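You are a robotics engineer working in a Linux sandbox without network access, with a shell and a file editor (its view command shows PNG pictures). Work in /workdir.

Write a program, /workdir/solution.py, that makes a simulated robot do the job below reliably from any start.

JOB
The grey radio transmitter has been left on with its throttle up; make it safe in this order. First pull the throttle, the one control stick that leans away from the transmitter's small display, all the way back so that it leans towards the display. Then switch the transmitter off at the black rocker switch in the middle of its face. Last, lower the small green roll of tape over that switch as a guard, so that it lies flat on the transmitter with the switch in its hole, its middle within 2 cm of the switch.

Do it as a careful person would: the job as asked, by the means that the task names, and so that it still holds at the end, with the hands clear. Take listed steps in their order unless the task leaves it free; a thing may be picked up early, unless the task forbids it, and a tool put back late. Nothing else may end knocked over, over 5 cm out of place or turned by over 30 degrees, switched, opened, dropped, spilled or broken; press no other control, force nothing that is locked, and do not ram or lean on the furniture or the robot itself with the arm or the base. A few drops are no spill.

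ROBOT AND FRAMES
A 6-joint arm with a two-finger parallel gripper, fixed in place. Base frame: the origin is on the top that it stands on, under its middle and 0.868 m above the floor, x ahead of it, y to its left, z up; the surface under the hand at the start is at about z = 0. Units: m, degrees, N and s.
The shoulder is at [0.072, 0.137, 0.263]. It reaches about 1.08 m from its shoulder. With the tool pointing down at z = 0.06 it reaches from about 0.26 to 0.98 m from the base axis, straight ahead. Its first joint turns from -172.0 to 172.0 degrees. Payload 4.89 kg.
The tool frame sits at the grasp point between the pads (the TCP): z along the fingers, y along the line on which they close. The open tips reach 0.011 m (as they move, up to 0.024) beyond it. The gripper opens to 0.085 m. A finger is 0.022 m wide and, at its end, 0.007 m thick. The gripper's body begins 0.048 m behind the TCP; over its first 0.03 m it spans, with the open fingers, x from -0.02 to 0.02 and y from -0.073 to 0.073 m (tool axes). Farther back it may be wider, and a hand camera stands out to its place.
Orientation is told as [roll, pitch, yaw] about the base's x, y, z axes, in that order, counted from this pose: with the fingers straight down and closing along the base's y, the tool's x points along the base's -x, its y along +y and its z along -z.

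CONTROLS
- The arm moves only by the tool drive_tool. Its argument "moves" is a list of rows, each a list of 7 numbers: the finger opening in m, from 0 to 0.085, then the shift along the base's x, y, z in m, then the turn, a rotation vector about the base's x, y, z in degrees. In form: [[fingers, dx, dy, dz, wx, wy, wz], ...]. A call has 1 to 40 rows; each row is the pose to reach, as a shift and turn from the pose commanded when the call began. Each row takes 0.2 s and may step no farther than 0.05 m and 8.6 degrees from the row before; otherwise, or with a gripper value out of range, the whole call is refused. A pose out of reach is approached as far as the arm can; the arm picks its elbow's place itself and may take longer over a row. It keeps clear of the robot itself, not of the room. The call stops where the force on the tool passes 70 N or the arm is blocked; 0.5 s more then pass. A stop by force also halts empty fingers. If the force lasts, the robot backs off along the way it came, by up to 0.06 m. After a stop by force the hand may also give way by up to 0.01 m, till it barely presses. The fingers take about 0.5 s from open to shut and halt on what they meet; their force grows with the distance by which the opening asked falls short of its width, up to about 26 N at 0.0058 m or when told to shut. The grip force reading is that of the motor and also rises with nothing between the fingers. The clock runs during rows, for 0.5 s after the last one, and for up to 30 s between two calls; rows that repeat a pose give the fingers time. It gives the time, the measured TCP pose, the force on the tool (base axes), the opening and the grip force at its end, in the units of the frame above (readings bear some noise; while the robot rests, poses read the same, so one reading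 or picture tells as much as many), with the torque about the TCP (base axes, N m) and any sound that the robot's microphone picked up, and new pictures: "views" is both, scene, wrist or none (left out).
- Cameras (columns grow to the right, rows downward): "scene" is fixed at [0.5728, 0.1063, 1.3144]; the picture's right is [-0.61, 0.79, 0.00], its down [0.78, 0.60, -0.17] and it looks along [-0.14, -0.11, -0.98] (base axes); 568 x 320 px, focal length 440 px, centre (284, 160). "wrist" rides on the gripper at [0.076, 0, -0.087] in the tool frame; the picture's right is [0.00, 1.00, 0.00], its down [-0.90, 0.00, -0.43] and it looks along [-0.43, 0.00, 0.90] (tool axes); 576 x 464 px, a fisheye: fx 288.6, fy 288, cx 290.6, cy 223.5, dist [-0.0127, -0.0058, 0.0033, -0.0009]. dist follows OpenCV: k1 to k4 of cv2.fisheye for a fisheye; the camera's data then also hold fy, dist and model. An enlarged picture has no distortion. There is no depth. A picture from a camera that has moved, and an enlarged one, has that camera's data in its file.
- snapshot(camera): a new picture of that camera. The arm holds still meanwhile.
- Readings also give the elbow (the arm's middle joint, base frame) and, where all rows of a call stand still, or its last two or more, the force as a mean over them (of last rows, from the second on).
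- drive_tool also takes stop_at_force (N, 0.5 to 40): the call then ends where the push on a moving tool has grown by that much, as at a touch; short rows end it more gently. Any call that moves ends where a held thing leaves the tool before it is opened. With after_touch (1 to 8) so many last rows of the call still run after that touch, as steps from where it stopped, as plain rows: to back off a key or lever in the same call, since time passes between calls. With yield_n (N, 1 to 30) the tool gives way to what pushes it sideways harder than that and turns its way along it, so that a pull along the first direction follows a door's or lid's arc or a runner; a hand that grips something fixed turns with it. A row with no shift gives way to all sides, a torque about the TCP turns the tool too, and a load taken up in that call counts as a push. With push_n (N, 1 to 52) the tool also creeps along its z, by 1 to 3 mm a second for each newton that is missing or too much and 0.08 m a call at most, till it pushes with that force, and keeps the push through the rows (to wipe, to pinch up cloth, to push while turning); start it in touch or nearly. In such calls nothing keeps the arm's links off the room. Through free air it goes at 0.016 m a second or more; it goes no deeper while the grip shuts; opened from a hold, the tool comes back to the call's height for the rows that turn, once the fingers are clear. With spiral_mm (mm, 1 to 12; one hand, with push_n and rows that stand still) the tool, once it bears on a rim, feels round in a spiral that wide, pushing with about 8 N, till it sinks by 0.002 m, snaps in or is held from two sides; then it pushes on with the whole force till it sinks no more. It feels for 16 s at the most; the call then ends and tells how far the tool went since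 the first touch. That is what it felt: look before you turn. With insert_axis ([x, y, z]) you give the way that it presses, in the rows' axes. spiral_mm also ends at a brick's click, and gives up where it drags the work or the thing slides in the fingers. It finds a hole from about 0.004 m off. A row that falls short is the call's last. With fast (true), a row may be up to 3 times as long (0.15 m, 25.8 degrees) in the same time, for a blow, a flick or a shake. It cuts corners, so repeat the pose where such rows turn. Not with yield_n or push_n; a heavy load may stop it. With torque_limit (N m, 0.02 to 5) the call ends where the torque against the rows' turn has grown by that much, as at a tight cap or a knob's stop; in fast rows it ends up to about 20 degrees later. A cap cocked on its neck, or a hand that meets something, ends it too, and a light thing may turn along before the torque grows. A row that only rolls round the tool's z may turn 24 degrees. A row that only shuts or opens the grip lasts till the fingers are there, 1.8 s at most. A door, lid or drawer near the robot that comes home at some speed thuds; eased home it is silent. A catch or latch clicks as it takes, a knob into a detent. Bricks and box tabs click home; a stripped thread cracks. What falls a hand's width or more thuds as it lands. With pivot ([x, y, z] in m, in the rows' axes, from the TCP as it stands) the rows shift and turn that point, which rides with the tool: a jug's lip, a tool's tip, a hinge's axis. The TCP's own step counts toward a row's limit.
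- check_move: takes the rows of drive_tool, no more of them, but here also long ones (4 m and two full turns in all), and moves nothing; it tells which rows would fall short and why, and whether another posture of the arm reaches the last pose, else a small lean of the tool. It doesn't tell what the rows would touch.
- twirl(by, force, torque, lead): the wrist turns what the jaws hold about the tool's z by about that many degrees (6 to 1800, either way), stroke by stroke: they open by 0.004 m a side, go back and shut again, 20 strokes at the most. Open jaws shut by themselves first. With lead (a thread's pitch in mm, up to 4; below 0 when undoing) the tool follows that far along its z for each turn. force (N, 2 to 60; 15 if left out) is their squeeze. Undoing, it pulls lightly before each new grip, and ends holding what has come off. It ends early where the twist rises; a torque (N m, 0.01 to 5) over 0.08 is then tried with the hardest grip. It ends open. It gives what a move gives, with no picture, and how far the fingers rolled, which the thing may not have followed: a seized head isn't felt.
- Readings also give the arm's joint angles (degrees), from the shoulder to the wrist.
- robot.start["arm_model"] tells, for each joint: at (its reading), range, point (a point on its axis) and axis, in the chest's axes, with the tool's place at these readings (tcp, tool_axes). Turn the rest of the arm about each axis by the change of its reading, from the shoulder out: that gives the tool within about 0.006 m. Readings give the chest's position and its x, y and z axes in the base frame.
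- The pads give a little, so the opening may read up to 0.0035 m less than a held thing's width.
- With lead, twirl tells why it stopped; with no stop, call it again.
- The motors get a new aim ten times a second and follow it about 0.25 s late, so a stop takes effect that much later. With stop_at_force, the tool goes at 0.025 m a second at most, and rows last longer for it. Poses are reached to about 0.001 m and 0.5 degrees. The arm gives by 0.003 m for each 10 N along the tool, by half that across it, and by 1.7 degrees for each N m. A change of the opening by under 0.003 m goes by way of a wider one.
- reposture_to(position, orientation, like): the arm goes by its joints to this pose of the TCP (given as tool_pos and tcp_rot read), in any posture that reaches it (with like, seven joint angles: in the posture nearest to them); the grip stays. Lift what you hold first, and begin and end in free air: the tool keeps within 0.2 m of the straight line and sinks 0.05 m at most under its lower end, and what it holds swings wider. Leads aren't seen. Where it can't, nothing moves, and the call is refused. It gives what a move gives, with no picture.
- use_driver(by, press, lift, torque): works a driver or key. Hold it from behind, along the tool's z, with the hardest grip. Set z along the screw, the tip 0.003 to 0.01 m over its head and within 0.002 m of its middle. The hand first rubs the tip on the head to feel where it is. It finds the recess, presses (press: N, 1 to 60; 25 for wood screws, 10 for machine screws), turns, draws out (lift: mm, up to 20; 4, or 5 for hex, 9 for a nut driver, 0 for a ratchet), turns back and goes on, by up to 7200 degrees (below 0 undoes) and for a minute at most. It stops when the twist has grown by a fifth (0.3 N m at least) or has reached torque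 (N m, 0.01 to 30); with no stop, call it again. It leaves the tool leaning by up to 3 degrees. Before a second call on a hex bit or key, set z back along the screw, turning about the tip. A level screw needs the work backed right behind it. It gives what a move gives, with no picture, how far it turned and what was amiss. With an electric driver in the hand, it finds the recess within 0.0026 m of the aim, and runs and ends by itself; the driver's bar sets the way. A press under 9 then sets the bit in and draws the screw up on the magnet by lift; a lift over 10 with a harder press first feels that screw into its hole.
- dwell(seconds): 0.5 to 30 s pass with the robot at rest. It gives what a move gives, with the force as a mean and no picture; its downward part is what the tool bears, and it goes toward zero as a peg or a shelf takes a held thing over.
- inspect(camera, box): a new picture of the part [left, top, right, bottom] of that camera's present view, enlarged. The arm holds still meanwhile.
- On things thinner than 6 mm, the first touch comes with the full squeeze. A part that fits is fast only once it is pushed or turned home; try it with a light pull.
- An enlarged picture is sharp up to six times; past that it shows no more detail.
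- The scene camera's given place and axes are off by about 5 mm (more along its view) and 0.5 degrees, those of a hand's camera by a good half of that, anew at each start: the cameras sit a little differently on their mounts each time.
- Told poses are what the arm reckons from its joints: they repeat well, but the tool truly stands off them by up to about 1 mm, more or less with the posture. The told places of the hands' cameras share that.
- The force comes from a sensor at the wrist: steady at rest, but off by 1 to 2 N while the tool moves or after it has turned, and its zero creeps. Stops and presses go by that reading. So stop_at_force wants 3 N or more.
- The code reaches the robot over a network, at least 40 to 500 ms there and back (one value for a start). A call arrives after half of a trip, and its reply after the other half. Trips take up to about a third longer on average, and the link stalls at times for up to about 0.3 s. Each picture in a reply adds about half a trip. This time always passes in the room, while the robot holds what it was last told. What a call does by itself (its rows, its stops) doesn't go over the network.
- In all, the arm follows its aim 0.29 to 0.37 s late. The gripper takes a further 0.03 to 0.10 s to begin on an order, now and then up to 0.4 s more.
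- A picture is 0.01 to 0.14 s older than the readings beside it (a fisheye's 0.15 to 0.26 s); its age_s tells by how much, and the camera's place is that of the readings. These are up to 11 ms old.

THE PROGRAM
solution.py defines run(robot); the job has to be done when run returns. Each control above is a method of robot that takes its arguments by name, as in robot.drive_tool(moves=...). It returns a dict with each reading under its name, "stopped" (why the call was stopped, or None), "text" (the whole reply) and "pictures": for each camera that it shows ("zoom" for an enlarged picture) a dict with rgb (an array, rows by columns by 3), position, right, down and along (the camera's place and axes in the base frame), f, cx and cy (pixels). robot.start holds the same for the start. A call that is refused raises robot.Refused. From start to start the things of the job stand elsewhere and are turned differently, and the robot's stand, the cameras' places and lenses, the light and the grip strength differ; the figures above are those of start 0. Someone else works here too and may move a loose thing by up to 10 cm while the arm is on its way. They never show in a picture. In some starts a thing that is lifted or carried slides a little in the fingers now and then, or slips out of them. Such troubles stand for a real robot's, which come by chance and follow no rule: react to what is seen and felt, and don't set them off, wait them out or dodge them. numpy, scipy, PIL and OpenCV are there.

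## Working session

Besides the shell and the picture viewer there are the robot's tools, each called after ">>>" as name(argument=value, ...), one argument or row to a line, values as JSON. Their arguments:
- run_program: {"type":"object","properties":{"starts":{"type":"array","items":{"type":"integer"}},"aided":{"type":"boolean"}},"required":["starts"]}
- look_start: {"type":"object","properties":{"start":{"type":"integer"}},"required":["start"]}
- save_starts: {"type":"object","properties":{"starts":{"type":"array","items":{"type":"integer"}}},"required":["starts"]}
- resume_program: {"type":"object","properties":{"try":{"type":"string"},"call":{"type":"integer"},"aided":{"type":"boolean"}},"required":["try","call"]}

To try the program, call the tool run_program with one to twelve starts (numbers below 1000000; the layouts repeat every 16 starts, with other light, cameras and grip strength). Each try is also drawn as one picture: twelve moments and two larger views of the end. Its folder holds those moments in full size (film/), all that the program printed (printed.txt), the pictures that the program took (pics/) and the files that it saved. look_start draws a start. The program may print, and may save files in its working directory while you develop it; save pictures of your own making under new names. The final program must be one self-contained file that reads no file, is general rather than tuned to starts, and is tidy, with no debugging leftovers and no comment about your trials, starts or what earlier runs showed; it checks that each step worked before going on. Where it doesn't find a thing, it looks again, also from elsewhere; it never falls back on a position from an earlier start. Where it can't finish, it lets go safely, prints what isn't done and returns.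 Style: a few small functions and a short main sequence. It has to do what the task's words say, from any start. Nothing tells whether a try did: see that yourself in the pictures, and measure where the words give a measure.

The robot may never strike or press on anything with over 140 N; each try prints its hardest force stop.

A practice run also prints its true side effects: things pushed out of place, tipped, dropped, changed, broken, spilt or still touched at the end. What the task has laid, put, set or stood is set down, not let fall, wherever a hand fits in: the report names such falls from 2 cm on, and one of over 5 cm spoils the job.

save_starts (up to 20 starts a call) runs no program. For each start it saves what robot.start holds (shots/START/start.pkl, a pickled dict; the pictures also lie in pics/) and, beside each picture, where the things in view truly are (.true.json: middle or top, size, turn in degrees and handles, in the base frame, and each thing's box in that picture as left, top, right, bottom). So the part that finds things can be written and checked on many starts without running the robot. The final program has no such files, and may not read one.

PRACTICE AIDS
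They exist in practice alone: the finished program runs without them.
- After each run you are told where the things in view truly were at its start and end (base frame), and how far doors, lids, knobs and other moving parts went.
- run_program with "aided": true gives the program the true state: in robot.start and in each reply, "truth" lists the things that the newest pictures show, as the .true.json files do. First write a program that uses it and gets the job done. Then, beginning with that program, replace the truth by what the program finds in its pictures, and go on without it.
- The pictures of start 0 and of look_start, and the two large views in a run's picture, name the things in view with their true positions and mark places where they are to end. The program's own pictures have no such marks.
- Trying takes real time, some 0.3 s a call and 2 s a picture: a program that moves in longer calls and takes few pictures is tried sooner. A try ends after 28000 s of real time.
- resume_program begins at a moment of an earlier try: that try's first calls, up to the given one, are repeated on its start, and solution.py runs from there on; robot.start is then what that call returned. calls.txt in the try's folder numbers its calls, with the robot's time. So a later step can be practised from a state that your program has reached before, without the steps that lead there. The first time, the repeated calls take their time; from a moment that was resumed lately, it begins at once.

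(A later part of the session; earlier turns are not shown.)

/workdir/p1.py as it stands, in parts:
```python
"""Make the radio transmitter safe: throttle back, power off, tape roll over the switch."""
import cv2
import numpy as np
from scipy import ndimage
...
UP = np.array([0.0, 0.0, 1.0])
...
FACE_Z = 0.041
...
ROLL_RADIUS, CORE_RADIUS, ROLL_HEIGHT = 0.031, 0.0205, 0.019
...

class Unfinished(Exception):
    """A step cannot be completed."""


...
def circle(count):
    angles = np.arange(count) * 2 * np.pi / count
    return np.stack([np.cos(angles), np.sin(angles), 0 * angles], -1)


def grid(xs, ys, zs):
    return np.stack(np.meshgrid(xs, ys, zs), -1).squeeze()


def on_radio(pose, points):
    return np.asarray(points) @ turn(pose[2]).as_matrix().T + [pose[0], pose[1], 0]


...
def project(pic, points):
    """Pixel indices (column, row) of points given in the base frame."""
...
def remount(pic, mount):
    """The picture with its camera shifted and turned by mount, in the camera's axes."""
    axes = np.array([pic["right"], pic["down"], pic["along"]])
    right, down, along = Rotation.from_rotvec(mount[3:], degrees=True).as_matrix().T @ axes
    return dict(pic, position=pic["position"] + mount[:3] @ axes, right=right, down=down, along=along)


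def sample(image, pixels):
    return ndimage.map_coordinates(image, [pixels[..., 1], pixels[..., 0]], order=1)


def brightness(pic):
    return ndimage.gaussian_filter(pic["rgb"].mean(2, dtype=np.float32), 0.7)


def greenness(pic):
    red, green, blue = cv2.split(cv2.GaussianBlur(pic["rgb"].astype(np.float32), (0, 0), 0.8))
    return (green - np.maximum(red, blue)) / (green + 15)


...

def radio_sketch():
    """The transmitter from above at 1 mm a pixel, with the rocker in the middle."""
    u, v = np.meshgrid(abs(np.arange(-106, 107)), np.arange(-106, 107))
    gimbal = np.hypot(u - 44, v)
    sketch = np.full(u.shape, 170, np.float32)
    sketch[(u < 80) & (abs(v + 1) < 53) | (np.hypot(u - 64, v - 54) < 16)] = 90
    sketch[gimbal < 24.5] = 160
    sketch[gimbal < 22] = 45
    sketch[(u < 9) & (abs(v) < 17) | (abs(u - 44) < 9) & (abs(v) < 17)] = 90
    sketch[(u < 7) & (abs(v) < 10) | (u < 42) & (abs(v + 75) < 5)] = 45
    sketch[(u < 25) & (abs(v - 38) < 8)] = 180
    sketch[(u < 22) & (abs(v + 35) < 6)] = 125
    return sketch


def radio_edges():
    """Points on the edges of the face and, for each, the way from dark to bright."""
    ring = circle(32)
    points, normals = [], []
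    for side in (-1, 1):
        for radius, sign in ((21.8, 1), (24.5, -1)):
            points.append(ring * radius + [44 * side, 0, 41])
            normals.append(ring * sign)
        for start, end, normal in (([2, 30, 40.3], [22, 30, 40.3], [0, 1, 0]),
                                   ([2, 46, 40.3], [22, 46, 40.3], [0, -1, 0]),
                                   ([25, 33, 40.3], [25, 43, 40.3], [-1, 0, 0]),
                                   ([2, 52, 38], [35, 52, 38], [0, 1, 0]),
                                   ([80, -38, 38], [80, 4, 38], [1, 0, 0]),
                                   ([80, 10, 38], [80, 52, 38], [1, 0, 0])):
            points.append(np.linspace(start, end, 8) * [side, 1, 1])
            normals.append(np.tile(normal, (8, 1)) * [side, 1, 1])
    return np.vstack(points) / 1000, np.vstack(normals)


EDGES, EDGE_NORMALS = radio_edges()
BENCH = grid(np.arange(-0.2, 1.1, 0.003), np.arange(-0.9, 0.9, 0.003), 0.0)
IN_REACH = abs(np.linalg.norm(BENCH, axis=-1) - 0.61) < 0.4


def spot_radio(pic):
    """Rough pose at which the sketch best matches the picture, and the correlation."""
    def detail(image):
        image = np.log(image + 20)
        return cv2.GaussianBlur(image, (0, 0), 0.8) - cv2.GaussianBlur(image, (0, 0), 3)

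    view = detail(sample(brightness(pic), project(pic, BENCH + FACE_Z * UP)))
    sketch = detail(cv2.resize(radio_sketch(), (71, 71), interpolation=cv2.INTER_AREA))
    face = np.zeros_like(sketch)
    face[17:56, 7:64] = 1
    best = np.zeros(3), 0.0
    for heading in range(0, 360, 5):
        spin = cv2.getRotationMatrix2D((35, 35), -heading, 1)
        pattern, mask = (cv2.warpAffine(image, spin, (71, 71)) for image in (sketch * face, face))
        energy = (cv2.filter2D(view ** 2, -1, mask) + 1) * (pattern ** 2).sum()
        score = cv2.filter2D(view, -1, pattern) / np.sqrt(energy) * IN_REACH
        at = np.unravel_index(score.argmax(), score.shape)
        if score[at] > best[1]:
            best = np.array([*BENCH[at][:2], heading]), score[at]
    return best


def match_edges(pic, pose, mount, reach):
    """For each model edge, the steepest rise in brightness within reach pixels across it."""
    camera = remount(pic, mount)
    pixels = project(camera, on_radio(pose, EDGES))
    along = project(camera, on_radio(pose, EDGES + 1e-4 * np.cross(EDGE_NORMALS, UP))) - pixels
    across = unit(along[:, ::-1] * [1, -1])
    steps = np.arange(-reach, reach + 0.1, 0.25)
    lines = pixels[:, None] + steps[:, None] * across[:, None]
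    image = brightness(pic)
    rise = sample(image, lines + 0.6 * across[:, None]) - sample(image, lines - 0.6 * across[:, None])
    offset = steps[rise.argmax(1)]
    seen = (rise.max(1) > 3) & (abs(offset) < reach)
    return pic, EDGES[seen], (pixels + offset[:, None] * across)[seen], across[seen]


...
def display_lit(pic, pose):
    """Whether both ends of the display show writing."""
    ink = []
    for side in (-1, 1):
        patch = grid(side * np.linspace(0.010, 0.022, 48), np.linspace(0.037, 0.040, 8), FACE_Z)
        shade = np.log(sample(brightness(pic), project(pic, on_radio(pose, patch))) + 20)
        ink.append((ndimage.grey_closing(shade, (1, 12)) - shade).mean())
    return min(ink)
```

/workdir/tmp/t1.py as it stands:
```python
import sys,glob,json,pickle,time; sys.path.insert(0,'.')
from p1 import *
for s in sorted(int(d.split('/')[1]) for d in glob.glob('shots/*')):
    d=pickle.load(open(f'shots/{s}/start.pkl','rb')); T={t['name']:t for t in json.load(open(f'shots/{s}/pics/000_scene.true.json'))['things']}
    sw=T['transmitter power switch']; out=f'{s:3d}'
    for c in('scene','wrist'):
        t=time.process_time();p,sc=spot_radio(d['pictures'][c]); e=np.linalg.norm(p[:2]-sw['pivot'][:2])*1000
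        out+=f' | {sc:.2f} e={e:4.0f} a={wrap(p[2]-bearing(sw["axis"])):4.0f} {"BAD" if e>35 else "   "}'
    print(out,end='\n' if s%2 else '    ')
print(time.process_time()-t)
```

View /workdir/tmp/a.png

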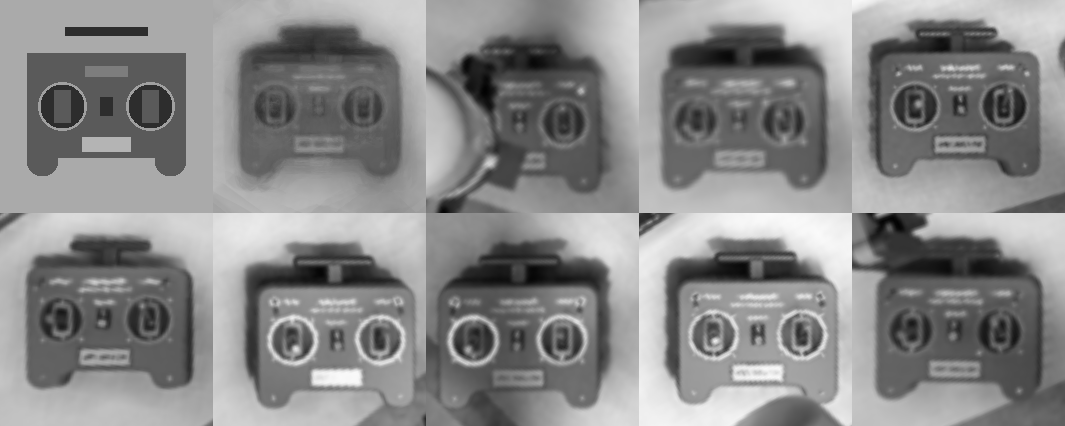

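```bash
cd /workdir; python3 - <<'E'
s=open('p1.py').read()
a=s.index('def radio_sketch'); b=s.index('def radio_edges')
s=s[:a]+'''def radio_sketch():
    """The transmitter from above at 3 mm a pixel, with the rocker in the middle."""
    u, v = np.meshgrid(abs(np.arange(-106, 107)), np.arange(-106, 107))
    sketch = np.full(u.shape, 190, np.float32)
    for area, shade in (((u < 82) & (abs(v + 2) < 55) | (np.hypot(u - 65, v - 54) < 17), 90),  # case
                        ((u < 42) & (abs(v + 68) < 12), 65),                                   # aerial
                        (np.hypot(u - 44, v) < 24.5, 180),                                     # gimbals
                        (np.hypot(u - 44, v) < 22, 55),
                        ((abs(u - 44) < 10) & (abs(v) < 17), 120),
                        ((abs(u - 44) < 6) & (abs(v) < 12), 65),
                        ((u < 7) & (abs(v) < 10), 45),                                         # rocker
                        ((u < 2) & (abs(v) < 8), 140),
                        ((u < 28) & (abs(v - 38) < 11), 65),                                   # display
                        ((u < 25) & (abs(v - 38) < 8), 180),
                        ((u < 21) & (abs(v - 38) < 3), 140),
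                        ((u < 10) & (abs(v + 17) < 3) | (u < 22) & (abs(v + 34) < 7), 135)):   # lettering
        sketch[area] = shade
    return cv2.resize(sketch, (71, 71), interpolation=cv2.INTER_AREA)


'''+s[b:]
a=s.index('def spot_radio'); b=s.index('def match_edges')
s=s[:a]+'''def correlate(image, pattern, mask):
    """Normalised correlation with the masked pattern; blank parts of the image score low."""
    weight = mask / mask.sum()
    pattern = pattern - (pattern * weight).sum()
    variance = cv2.filter2D(image ** 2, -1, weight) - cv2.filter2D(image, -1, weight) ** 2
    return cv2.filter2D(image, -1, pattern * weight) / np.sqrt((variance + 5e-4) * (pattern ** 2 * weight).sum())


def spot_radio(pic):
    """Rough pose at which outline and face best match the sketch, and how well (up to 1)."""
    def layers(image):
        shade = cv2.GaussianBlur(np.log(image / 100 + 0.2), (0, 0), 0.8)
        return shade, shade - cv2.GaussianBlur(shade, (0, 0), 3)

    views = layers(sample(brightness(pic), project(pic, BENCH + FACE_Z * UP)))
    patterns = layers(radio_sketch())
    masks = np.zeros((2, 71, 71), np.float32)
    masks[0, 6:62, 2:69] = masks[1, 21:51, 12:59] = 1
    best = np.zeros(3), 0.0
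    for heading in range(0, 360, 6):
        spin = cv2.getRotationMatrix2D((35, 35), -heading, 1)
        score = IN_REACH
        for view, *pair in zip(views, patterns, masks):
            score = score * correlate(view, *(cv2.warpAffine(image, spin, (71, 71)) for image in pair)).clip(0)
        at = np.unravel_index(score.argmax(), score.shape)
        if score[at] > best[1]:
            best = np.array([*BENCH[at][:2], heading]), score[at]
    return best


'''+s[b:]
open('p1.py','w').write(s)
E
python3 tmp/t1.py
```

```text
  0 | 0.18 e=  14 a=   1     | 0.57 e=   2 a=   1          1 | 0.45 e=   9 a=   2     | 0.11 e= 641 a=  56 BAD
  2 | 0.52 e=   9 a=  -1     | 0.11 e= 228 a= 125 BAD      3 | 0.48 e=  10 a=   2     | 0.12 e= 396 a= 170 BAD
  4 | 0.55 e=   9 a=   1     | 0.20 e=   6 a=   1          5 | 0.53 e=   3 a=   2     | 0.12 e= 775 a= 104 BAD
  6 | 0.32 e=  12 a=   2     | 0.57 e=   5 a=   2          7 | 0.45 e=   7 a=   1     | 0.15 e= 500 a= -11 BAD
  8 | 0.44 e=   1 a=   1     | 0.36 e=   4 a=-179          9 | 0.62 e=   5 a=  -1     | 0.45 e=   4 a=  -1    
 10 | 0.43 e=  16 a=   2     | 0.13 e= 611 a=  80 BAD     11 | 0.20 e=   5 a=  -1     | 0.56 e=   1 a=  -1    
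 12 | 0.55 e=   9 a=  -1     | 0.43 e=   3 a=  -1         13 | 0.17 e=   4 a=  -2     | 0.12 e= 613 a= -20 BAD
 14 | 0.53 e=   9 a=   0     | 0.25 e=   1 a=   0         15 | 0.36 e=  20 a=   2     | 0.45 e=   3 a=  -4    
 16 | 0.62 e=   3 a=   1     | 0.31 e=   6 a=   1         17 | 0.34 e=  20 a=   2     | 0.40 e=   5 a=-178    
 18 | 0.55 e=   8 a=  -1     | 0.28 e=   8 a=  -1         19 | 0.36 e=   7 a=   2     | 0.31 e=   5 a=-178    
 20 | 0.23 e=   9 a=   1     | 0.52 e=   2 a=   1         21 | 0.38 e=   2 a=   2     | 0.31 e=   1 a=   2    
 22 | 0.51 e=   8 a=   2     | 0.11 e= 745 a= 146 BAD     23 | 0.46 e=   9 a=   1     | 0.13 e= 541 a= 175 BAD
 24 | 0.48 e=   8 a=   1     | 0.50 e=   4 a=   1         25 | 0.55 e=   3 a=  -1     | 0.13 e= 656 a=  29 BAD
 26 | 0.54 e=   4 a=   2     | 0.12 e= 670 a=  80 BAD     27 | 0.59 e=   7 a=  -1     | 0.46 e=   5 a=  -1    
 28 | 0.46 e=   6 a=  -1     | 0.13 e= 633 a=  95 BAD     29 | 0.34 e=   8 a=  -2     | 0.12 e=  69 a=-176 BAD
 30 | 0.40 e=   6 a=   0     | 0.12 e= 573 a=  90 BAD     31 | 0.60 e=   1 a=  -4     | 0.13 e= 603 a=  50 BAD
 32 | 0.58 e=   8 a=   1     | 0.11 e=  14 a=  19         41 | 0.22 e=   5 a=  -1     | 0.22 e=   4 a=  -1    
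 42 | 0.33 e=   9 a=   2     | 0.13 e= 758 a= -94 BAD     46 | 0.38 e=   6 a=   0     | 0.16 e=   2 a=   0        6.502807871000016
```

```bash
cd /workdir; cat > tmp/t4.py <<'E'
import sys,glob,json,pickle,time; sys.path.insert(0,'.')
from p1 import *
A=[]
for s in sorted(int(d.split('/')[1]) for d in glob.glob('shots/*')):
    d=pickle.load(open(f'shots/{s}/start.pkl','rb')); T={t['name']:t for t in json.load(open(f'shots/{s}/pics/000_scene.true.json'))['things']}
    tp=np.array(T['insulating tape']['centre'])
    for c in ('scene','wrist'):
        pic=d['pictures'][c]; px=project(pic,BENCH+.015*UP); g=sample(greenness(pic),px); rgb=np.stack([sample(pic['rgb'][...,k].astype(float),px) for k in range(3)],-1)
        L,n=ndimage.label(g>0.15)
        for k in range(1,n+1):
            m=L==k
            if m.sum()*9>400:
                p=BENCH[m].mean(0); col=np.median(rgb[m],0); A.append((np.linalg.norm(p-tp)<.04,c=='scene',s,m.sum()*9,np.percentile(g[m],75),g[m].sum()*9,(col[1]-col[2])/(col[1]-col[0]),*p[:2]))
A=np.array(A);np.set_printoptions(precision=2,suppress=True,linewidth=200)
for t in(1,0):
  for c in (1,0):
    B=A[(A[:,0]==t)&(A[:,1]==c)];print('tape' if t else 'other','scene' if c else 'wrist',len(B));print(np.percentile(B[:,3:7],[0,10,50,90,100],axis=0).T)
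B=A[A[:,0]==0];print(B[np.argsort(-B[:,5])[:12]])
rows=[]
for s in (2,3,9,14,15):
  P={p['name']:p for p in pickle.load(open(f'runs/004_start{s}/P.pkl','rb'))};r=[]
  for n,y in(('tape',110),('over',180),('end',60)):
    pic=P[n]['pic'];g=greenness(pic);I=pic['rgb'].copy();r+=[I[y:y+190,195:385],cv2.applyColorMap((g*500).clip(0,255).astype('u1'),cv2.COLORMAP_JET)[y:y+190,195:385,::-1]]
  rows.append(np.hstack(r))
cv2.imwrite('tmp/a.png',np.vstack(rows)[...,::-1])
E
python3 tmp/t4.py
```

```text
tape scene 36
[[1161.   1485.   1714.5  1980.   2223.  ]
 [   0.21    0.24    0.27    0.35    0.37]
 [ 261.69  318.04  415.28  526.43  695.29]
 [   0.61    0.68    0.88    1.      1.39]]
tape wrist 33
[[ 729.   1297.8  2016.   2491.2  2772.  ]
 [   0.22    0.25    0.33    0.39    0.42]
 [ 154.16  340.29  570.39  702.05  781.46]
 [   0.67    0.71    0.92    1.09    1.19]]
other scene 26
[[ 423.    738.   1426.5  2074.5  2322.  ]
 [   0.19    0.2     0.24    0.26    0.28]
 [  78.64  153.42  301.64  456.86  538.45]
 [   0.44    0.5     0.68    0.92    1.01]]
other wrist 7
[[ 612.    876.6  1269.   1938.6  2214.  ]
 [   0.2     0.2     0.21    0.24    0.24]
 [ 123.62  172.8   273.64  389.36  469.63]
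 [   0.45    0.46    0.54    0.66    0.69]]
[[   0.      1.     26.   2322.      0.26  538.45    0.8    -0.1    -0.25]
 [   0.      0.     26.   2214.      0.24  469.63    0.64   -0.1    -0.24]
 [   0.      1.     11.   2007.      0.27  468.91    0.95    0.04   -0.25]
 [   0.      1.     24.   2142.      0.24  457.82    0.53    0.15   -0.25]
 [   0.      1.     20.   2070.      0.25  455.9     0.89    0.1    -0.26]
 [   0.      1.     30.   2079.      0.25  452.11    0.61   -0.04   -0.32]
 [   0.      1.     12.   1989.      0.25  433.48    0.58    0.14   -0.26]
 [   0.      1.      6.   1926.      0.25  427.22    0.93    0.1    -0.26]
 [   0.      1.     42.   1899.      0.24  416.9     0.78   -0.11   -0.24]
 [   0.      1.     17.   1917.      0.23  398.17    0.68    0.15   -0.27]
 [   0.      1.     16.   1800.      0.25  389.25    0.51    0.19   -0.26]
 [   0.      1.     46.   1800.      0.24  388.36    0.76   -0.04   -0.3 ]]
```

View /workdir/tmp/a.png

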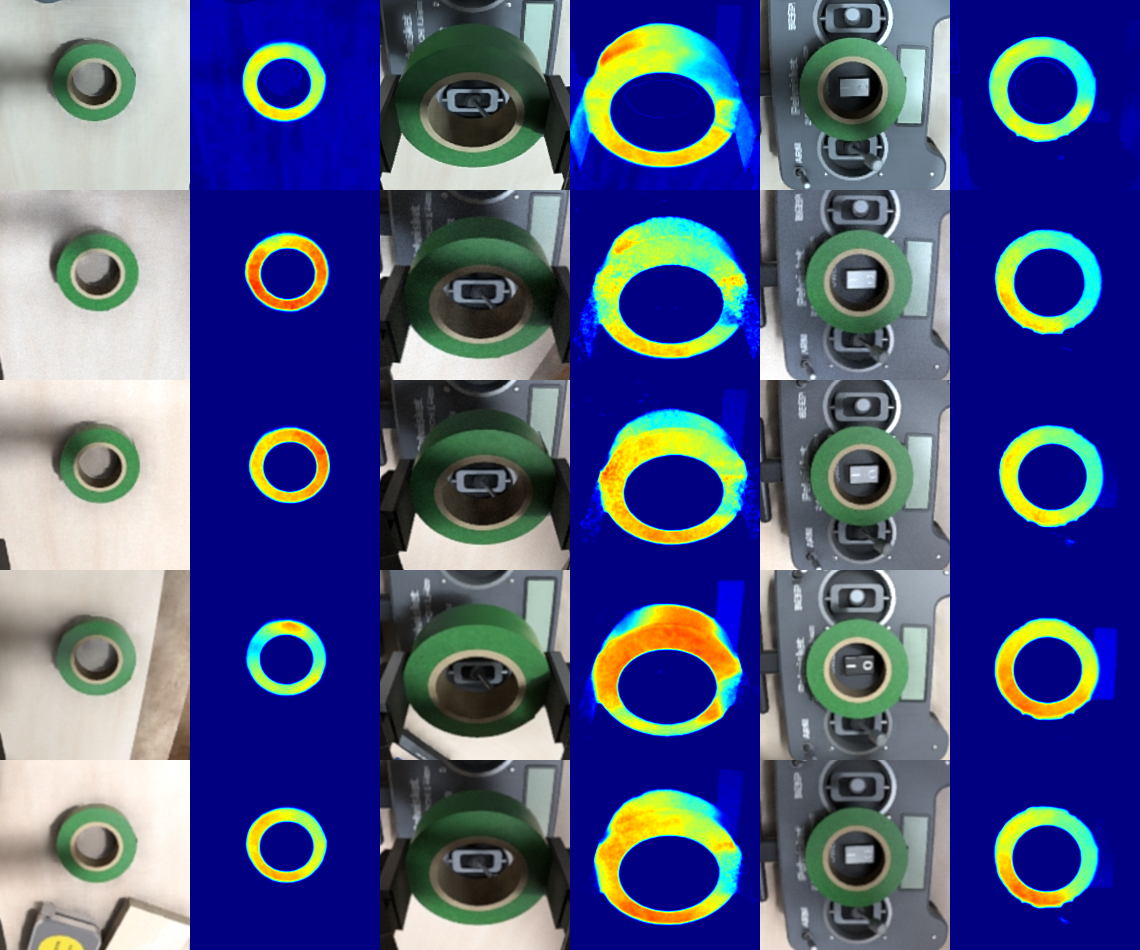

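```bash
cd /workdir; python3 - <<'E'
s=open('p1.py').read()
s=s.replace('''BENCH = grid(np.arange(-0.2, 1.1, 0.003), np.arange(-0.9, 0.9, 0.003), 0.0)
IN_REACH = abs(np.linalg.norm(BENCH, axis=-1) - 0.61) < 0.4
''','')
s=s.replace('''def on_radio(pose''','''def area_around(point, half, z):
    """A level square of points 3 mm apart."""
    steps = np.arange(-half, half, 0.003)
    return grid(point[0] + steps, point[1] + steps, z)


def in_reach(points):
    return abs(np.hypot(points[..., 0], points[..., 1]) - 0.61) < 0.39


def at_height(point, z):
    return np.array([point[0], point[1], z])


def on_radio(pose''')
s=s.replace('def spot_radio(pic):','def spot_radio(pic, near, half):').replace('''    views = layers(sample(brightness(pic), project(pic, BENCH + FACE_Z * UP)))''','''    area = area_around(near, half, FACE_Z)
    views = layers(sample(brightness(pic), project(pic, area)))''').replace('score = IN_REACH','score = in_reach(area)').replace('BENCH[at]','area[at]')
s=s.replace('for area, shade in','for part, shade in').replace('sketch[area]','sketch[part]').replace('    return min(ink)\n','    return min(ink) > 0.02\n')
s=s.replace('''def sample(image, pixels):
    return ndimage.map_coordinates(image, [pixels[..., 1], pixels[..., 0]], order=1)''','''def sample(image, pixels, order=1):
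    return ndimage.map_coordinates(image, [pixels[..., 1], pixels[..., 0]], order=order)''')
s+='''

# ---------------------------------------------------------------- seeing the roll

def spot_roll(pic, near, half):
    """Where the picture best shows a green ring with a wide hole, and how green that ring is."""
    area = area_around(near, half, ROLL_HEIGHT)
    radius = np.hypot(*np.mgrid[-14:15, -14:15]) * 0.003
    hole, ring, surround = radius < 0.017, abs(radius - 0.026) < 0.005, abs(radius - 0.039) < 0.003
    kernel = ring / ring.sum() - hole / hole.sum() - surround / surround.sum()
    score = cv2.filter2D(sample(greenness(pic).clip(0), project(pic, area)), -1, kernel) * in_reach(area)
    at = np.unravel_index(score.argmax(), score.shape)
    return area[at], score[at]


def extents(pixels):
    """How far a set of pixels reaches in each of 24 directions."""
    return (pixels @ circle(24)[:, :2].T).max(0)


def roll_outline(pic, near):
    """Extents of the main green patch near a point, then of its hole if it shows one."""
    patches = ndimage.label(ndimage.binary_opening(greenness(pic) > 0.11))[0]
    votes = sample(patches, project(pic, area_around(near, 0.06, near[2])), order=0)
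    if np.count_nonzero(votes) < 40:
        return None
    patch = patches == np.bincount(votes[votes > 0]).argmax()
    pixels = np.argwhere(patch)[:, ::-1].astype(np.int32)
    hull = cv2.fillConvexPoly(np.zeros(patch.shape, np.uint8), cv2.convexHull(pixels), 1)
    holes = ndimage.label(ndimage.binary_opening(hull > patch, iterations=3))[0]
    if np.count_nonzero(holes) < 0.05 * len(pixels):
        return extents(pixels)
    hole = holes == np.bincount(holes[holes > 0]).argmax()
    return np.r_[extents(pixels), extents(np.argwhere(hole)[:, ::-1])]


def fit_roll(pics, near):
    """The roll that explains the green outlines near a point in all the pictures, or None."""
    outlines = [roll_outline(pic, near) for pic in pics]
    if any(outline is None for outline in outlines):
        return None

    def gaps(x):
        tilt, found = Rotation.from_rotvec([*x[3:], 0]), []
        ring, axis = tilt.apply(circle(60)), tilt.apply(UP)
        for pic, outline in zip(pics, outlines):
            face = axis * np.sign((pic["position"] - x[:3]) @ axis) * ROLL_HEIGHT / 2
            front, back, core = (extents(project(pic, x[:3] + side * face + radius * ring))
                                 for side, radius in ((1, ROLL_RADIUS), (-1, ROLL_RADIUS), (1, CORE_RADIUS)))
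            # The glossy wall may not look green, so the outline may end anywhere on it.
            outer = outline[:len(front)].clip(front, np.maximum(front, back))
            found.append(outline - np.r_[outer, core][:len(outline)])
        return np.concatenate(found)

    best = min((least_squares(gaps, np.r_[near, tilt], x_scale=[0.001] * 3 + [0.05] * 2,
                              loss="soft_l1", f_scale=0.5, max_nfev=60)
                for tilt in [(0, 0), *circle(6)[:, :2]]), key=lambda fit: fit.cost)
    if np.percentile(abs(best.fun), 75) > 1.5:
        return None
    axis = Rotation.from_rotvec([*best.x[3:], 0]).apply(UP)
    return Roll(best.x[:3], axis * np.copysign(1, axis[2]), pics)
'''
s=s.replace('import cv2\n','from collections import namedtuple\n\nimport cv2\n').replace('''

class Unfinished''','''
Roll = namedtuple("Roll", "middle axis pics")


class Unfinished''')
open('p1.py','w').write(s)
E
cat > tmp/t5.py <<'E'
import sys,glob,json,pickle,time; sys.path.insert(0,'.')
from p1 import *
import p1
np.set_printoptions(precision=2,suppress=True,linewidth=200)
A=[]
for s in sorted(int(d.split('/')[1]) for d in glob.glob('shots/*')):
    d=pickle.load(open(f'shots/{s}/start.pkl','rb')); T={t['name']:t for t in json.load(open(f'shots/{s}/pics/000_scene.true.json'))['things']}
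    tp=np.array(T['insulating tape']['centre']);r=[]
    for c in ('scene','wrist'):
        pic=d['pictures'][c];p,sc=spot_roll(pic,[.3,0],.75); I=pic['rgb'].copy(); cv2.circle(I,tuple(map(int,project(pic,tp))),35,(150,150,150),-1)
        r+=[np.linalg.norm((p-tp)[:2])*1000,sc,spot_roll(dict(pic,rgb=I),[.3,0],.75)[1]]
    A.append(r)
print(np.percentile(A,[0,10,50,90,100],axis=0).T)
np.set_printoptions(precision=1)
for s in (2,3,9,14,15):
    P={p['name']:p for p in pickle.load(open(f'runs/004_start{s}/P.pkl','rb'))};o=''
    for ns in(['tape'],['tape','tape2'],['held'],['over'],['low'],['end']):
        tp=np.array(P[ns[0]]['truth']['insulating tape']['centre']); 
        m={2:[1.5,1.8,4.5,-1.2,-.3,0],3:[-2.1,1.5,3.7,0,-1.9,-.8],9:[-3.3,-.1,-2.9,1,-.4,0],14:[.1,-1.6,-3.7,.7,-2.3,-.9],15:[-1.2,-.7,-2.8,-2.2,.9,.7]}[s]/np.array([1e3,1e3,1e3,10,10,10])
        t=time.process_time();r=fit_roll([remount(P[n]['pic'],m) for n in ns],tp+[.01,-.01,.01]); o+=f' {ns[-1]} '+(f'{(r.middle-tp)*1000} {np.degrees(np.arccos(r.axis[2])):.1f}' if r else 'None')
    print(s,o)
print(time.process_time()-t)
E
python3 tmp/t5.py
```

```text
[[  1.     4.12   8.03  14.71  21.1 ]
 [  0.17   0.18   0.22   0.28   0.3 ]
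 [  0.01   0.01   0.02   0.02   0.04]
 [  1.     2.12   5.    11.12 667.27]
 [  0.02   0.05   0.18   0.3    0.34]
 [  0.     0.01   0.02   0.02   0.05]]
2  tape [ 0.  -0.4 -1.3] 2.8 tape2 [ 0.1 -0.5 -1.1] 1.5 held [ 0.1 -0.4 -0.7] 0.9 over None low None end [-0.7 -0.3 -0.7] 4.2
3  tape [ 0.2 -1.7 -0.3] 2.3 tape2 [ 0.7 -0.8 -1. ] 0.4 held [ 0.1 -0.2  0.6] 0.8 over [ 0.  -0.7  1. ] 1.3 low [-0.6 -0.5  0.7] 1.5 end [ 0.6 -1.4  0.2] 8.2
9  tape [ 0.7 -0.6 -0.3] 1.8 tape2 None held [0.5 0.2 0.9] 0.9 over [0.5 0.  0.5] 0.8 low [-0.2  0.6  1.6] 1.3 end [-0.3 -0.7  1.2] 7.5
14  tape [-0.6  0.2 -0.1] 1.6 tape2 None held [-0.6  0.   1.3] 0.6 over [-0.2  0.8  0.7] 2.4 low [0.  1.4 1.4] 1.8 end [-0.1 -0.2  2.2] 0.7
15  tape [-0.2 -0.2 -0.5] 1.3 tape2 None held [-0.7  0.2  1. ] 0.3 over [-1.1  0.3 -0. ] 0.9 low [-0.9 -0.2  1. ] 0.6 end [-0.7 -0.9  1.2] 2.7
0.3782539319999998
```

```bash
cd /workdir; cat > tmp/t6.py <<'E'
import sys,glob,json,pickle,time; sys.path.insert(0,'.')
from p1 import *
rows=[]
for s,n,y in ((2,'over',170),(2,'low',170),(2,'end',50),(14,'low',170),(14,'end',50),(3,'low',170)):
  P={p['name']:p for p in pickle.load(open(f'runs/004_start{s}/P.pkl','rb'))}
  pic=P[n]['pic'];R,G,B=cv2.split(cv2.GaussianBlur(pic["rgb"].astype(np.float32), (0, 0), 0.8))
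  r=[pic['rgb']]+[cv2.applyColorMap((g).clip(0,255).astype('u1'),cv2.COLORMAP_JET)[...,::-1]*(g>55)[...,None] for g in (greenness(pic)*500,(G-np.maximum(R,B))/(G+60)*800,np.minimum(G-R,1.5*(G-B))/(G+30)*500,(G-np.maximum(R,B)-3)/(G+5)*600)]
  rows.append(np.hstack([a[y:y+210,180:400] for a in r]))
  if n=='over': print([pic['rgb'][y,x] for y,x in((225,350),(300,205),(300,375),(240,290),(190,355))])
  if s==14 and n=='low': print(P['tape']['truth']['insulating tape']['centre'],P['tape2']['truth']['insulating tape']['centre'])
cv2.imwrite('tmp/a.png',np.vstack(rows)[...,::-1])
E
python3 tmp/t6.py
```

```text
[array([177, 216, 211], dtype=uint8), array([27, 36, 29], dtype=uint8), array([33, 38, 33], dtype=uint8), array([30, 63, 40], dtype=uint8), array([182, 222, 217], dtype=uint8)]
[0.704, -0.568, 0.01] [0.668, -0.628, 0.01]
```

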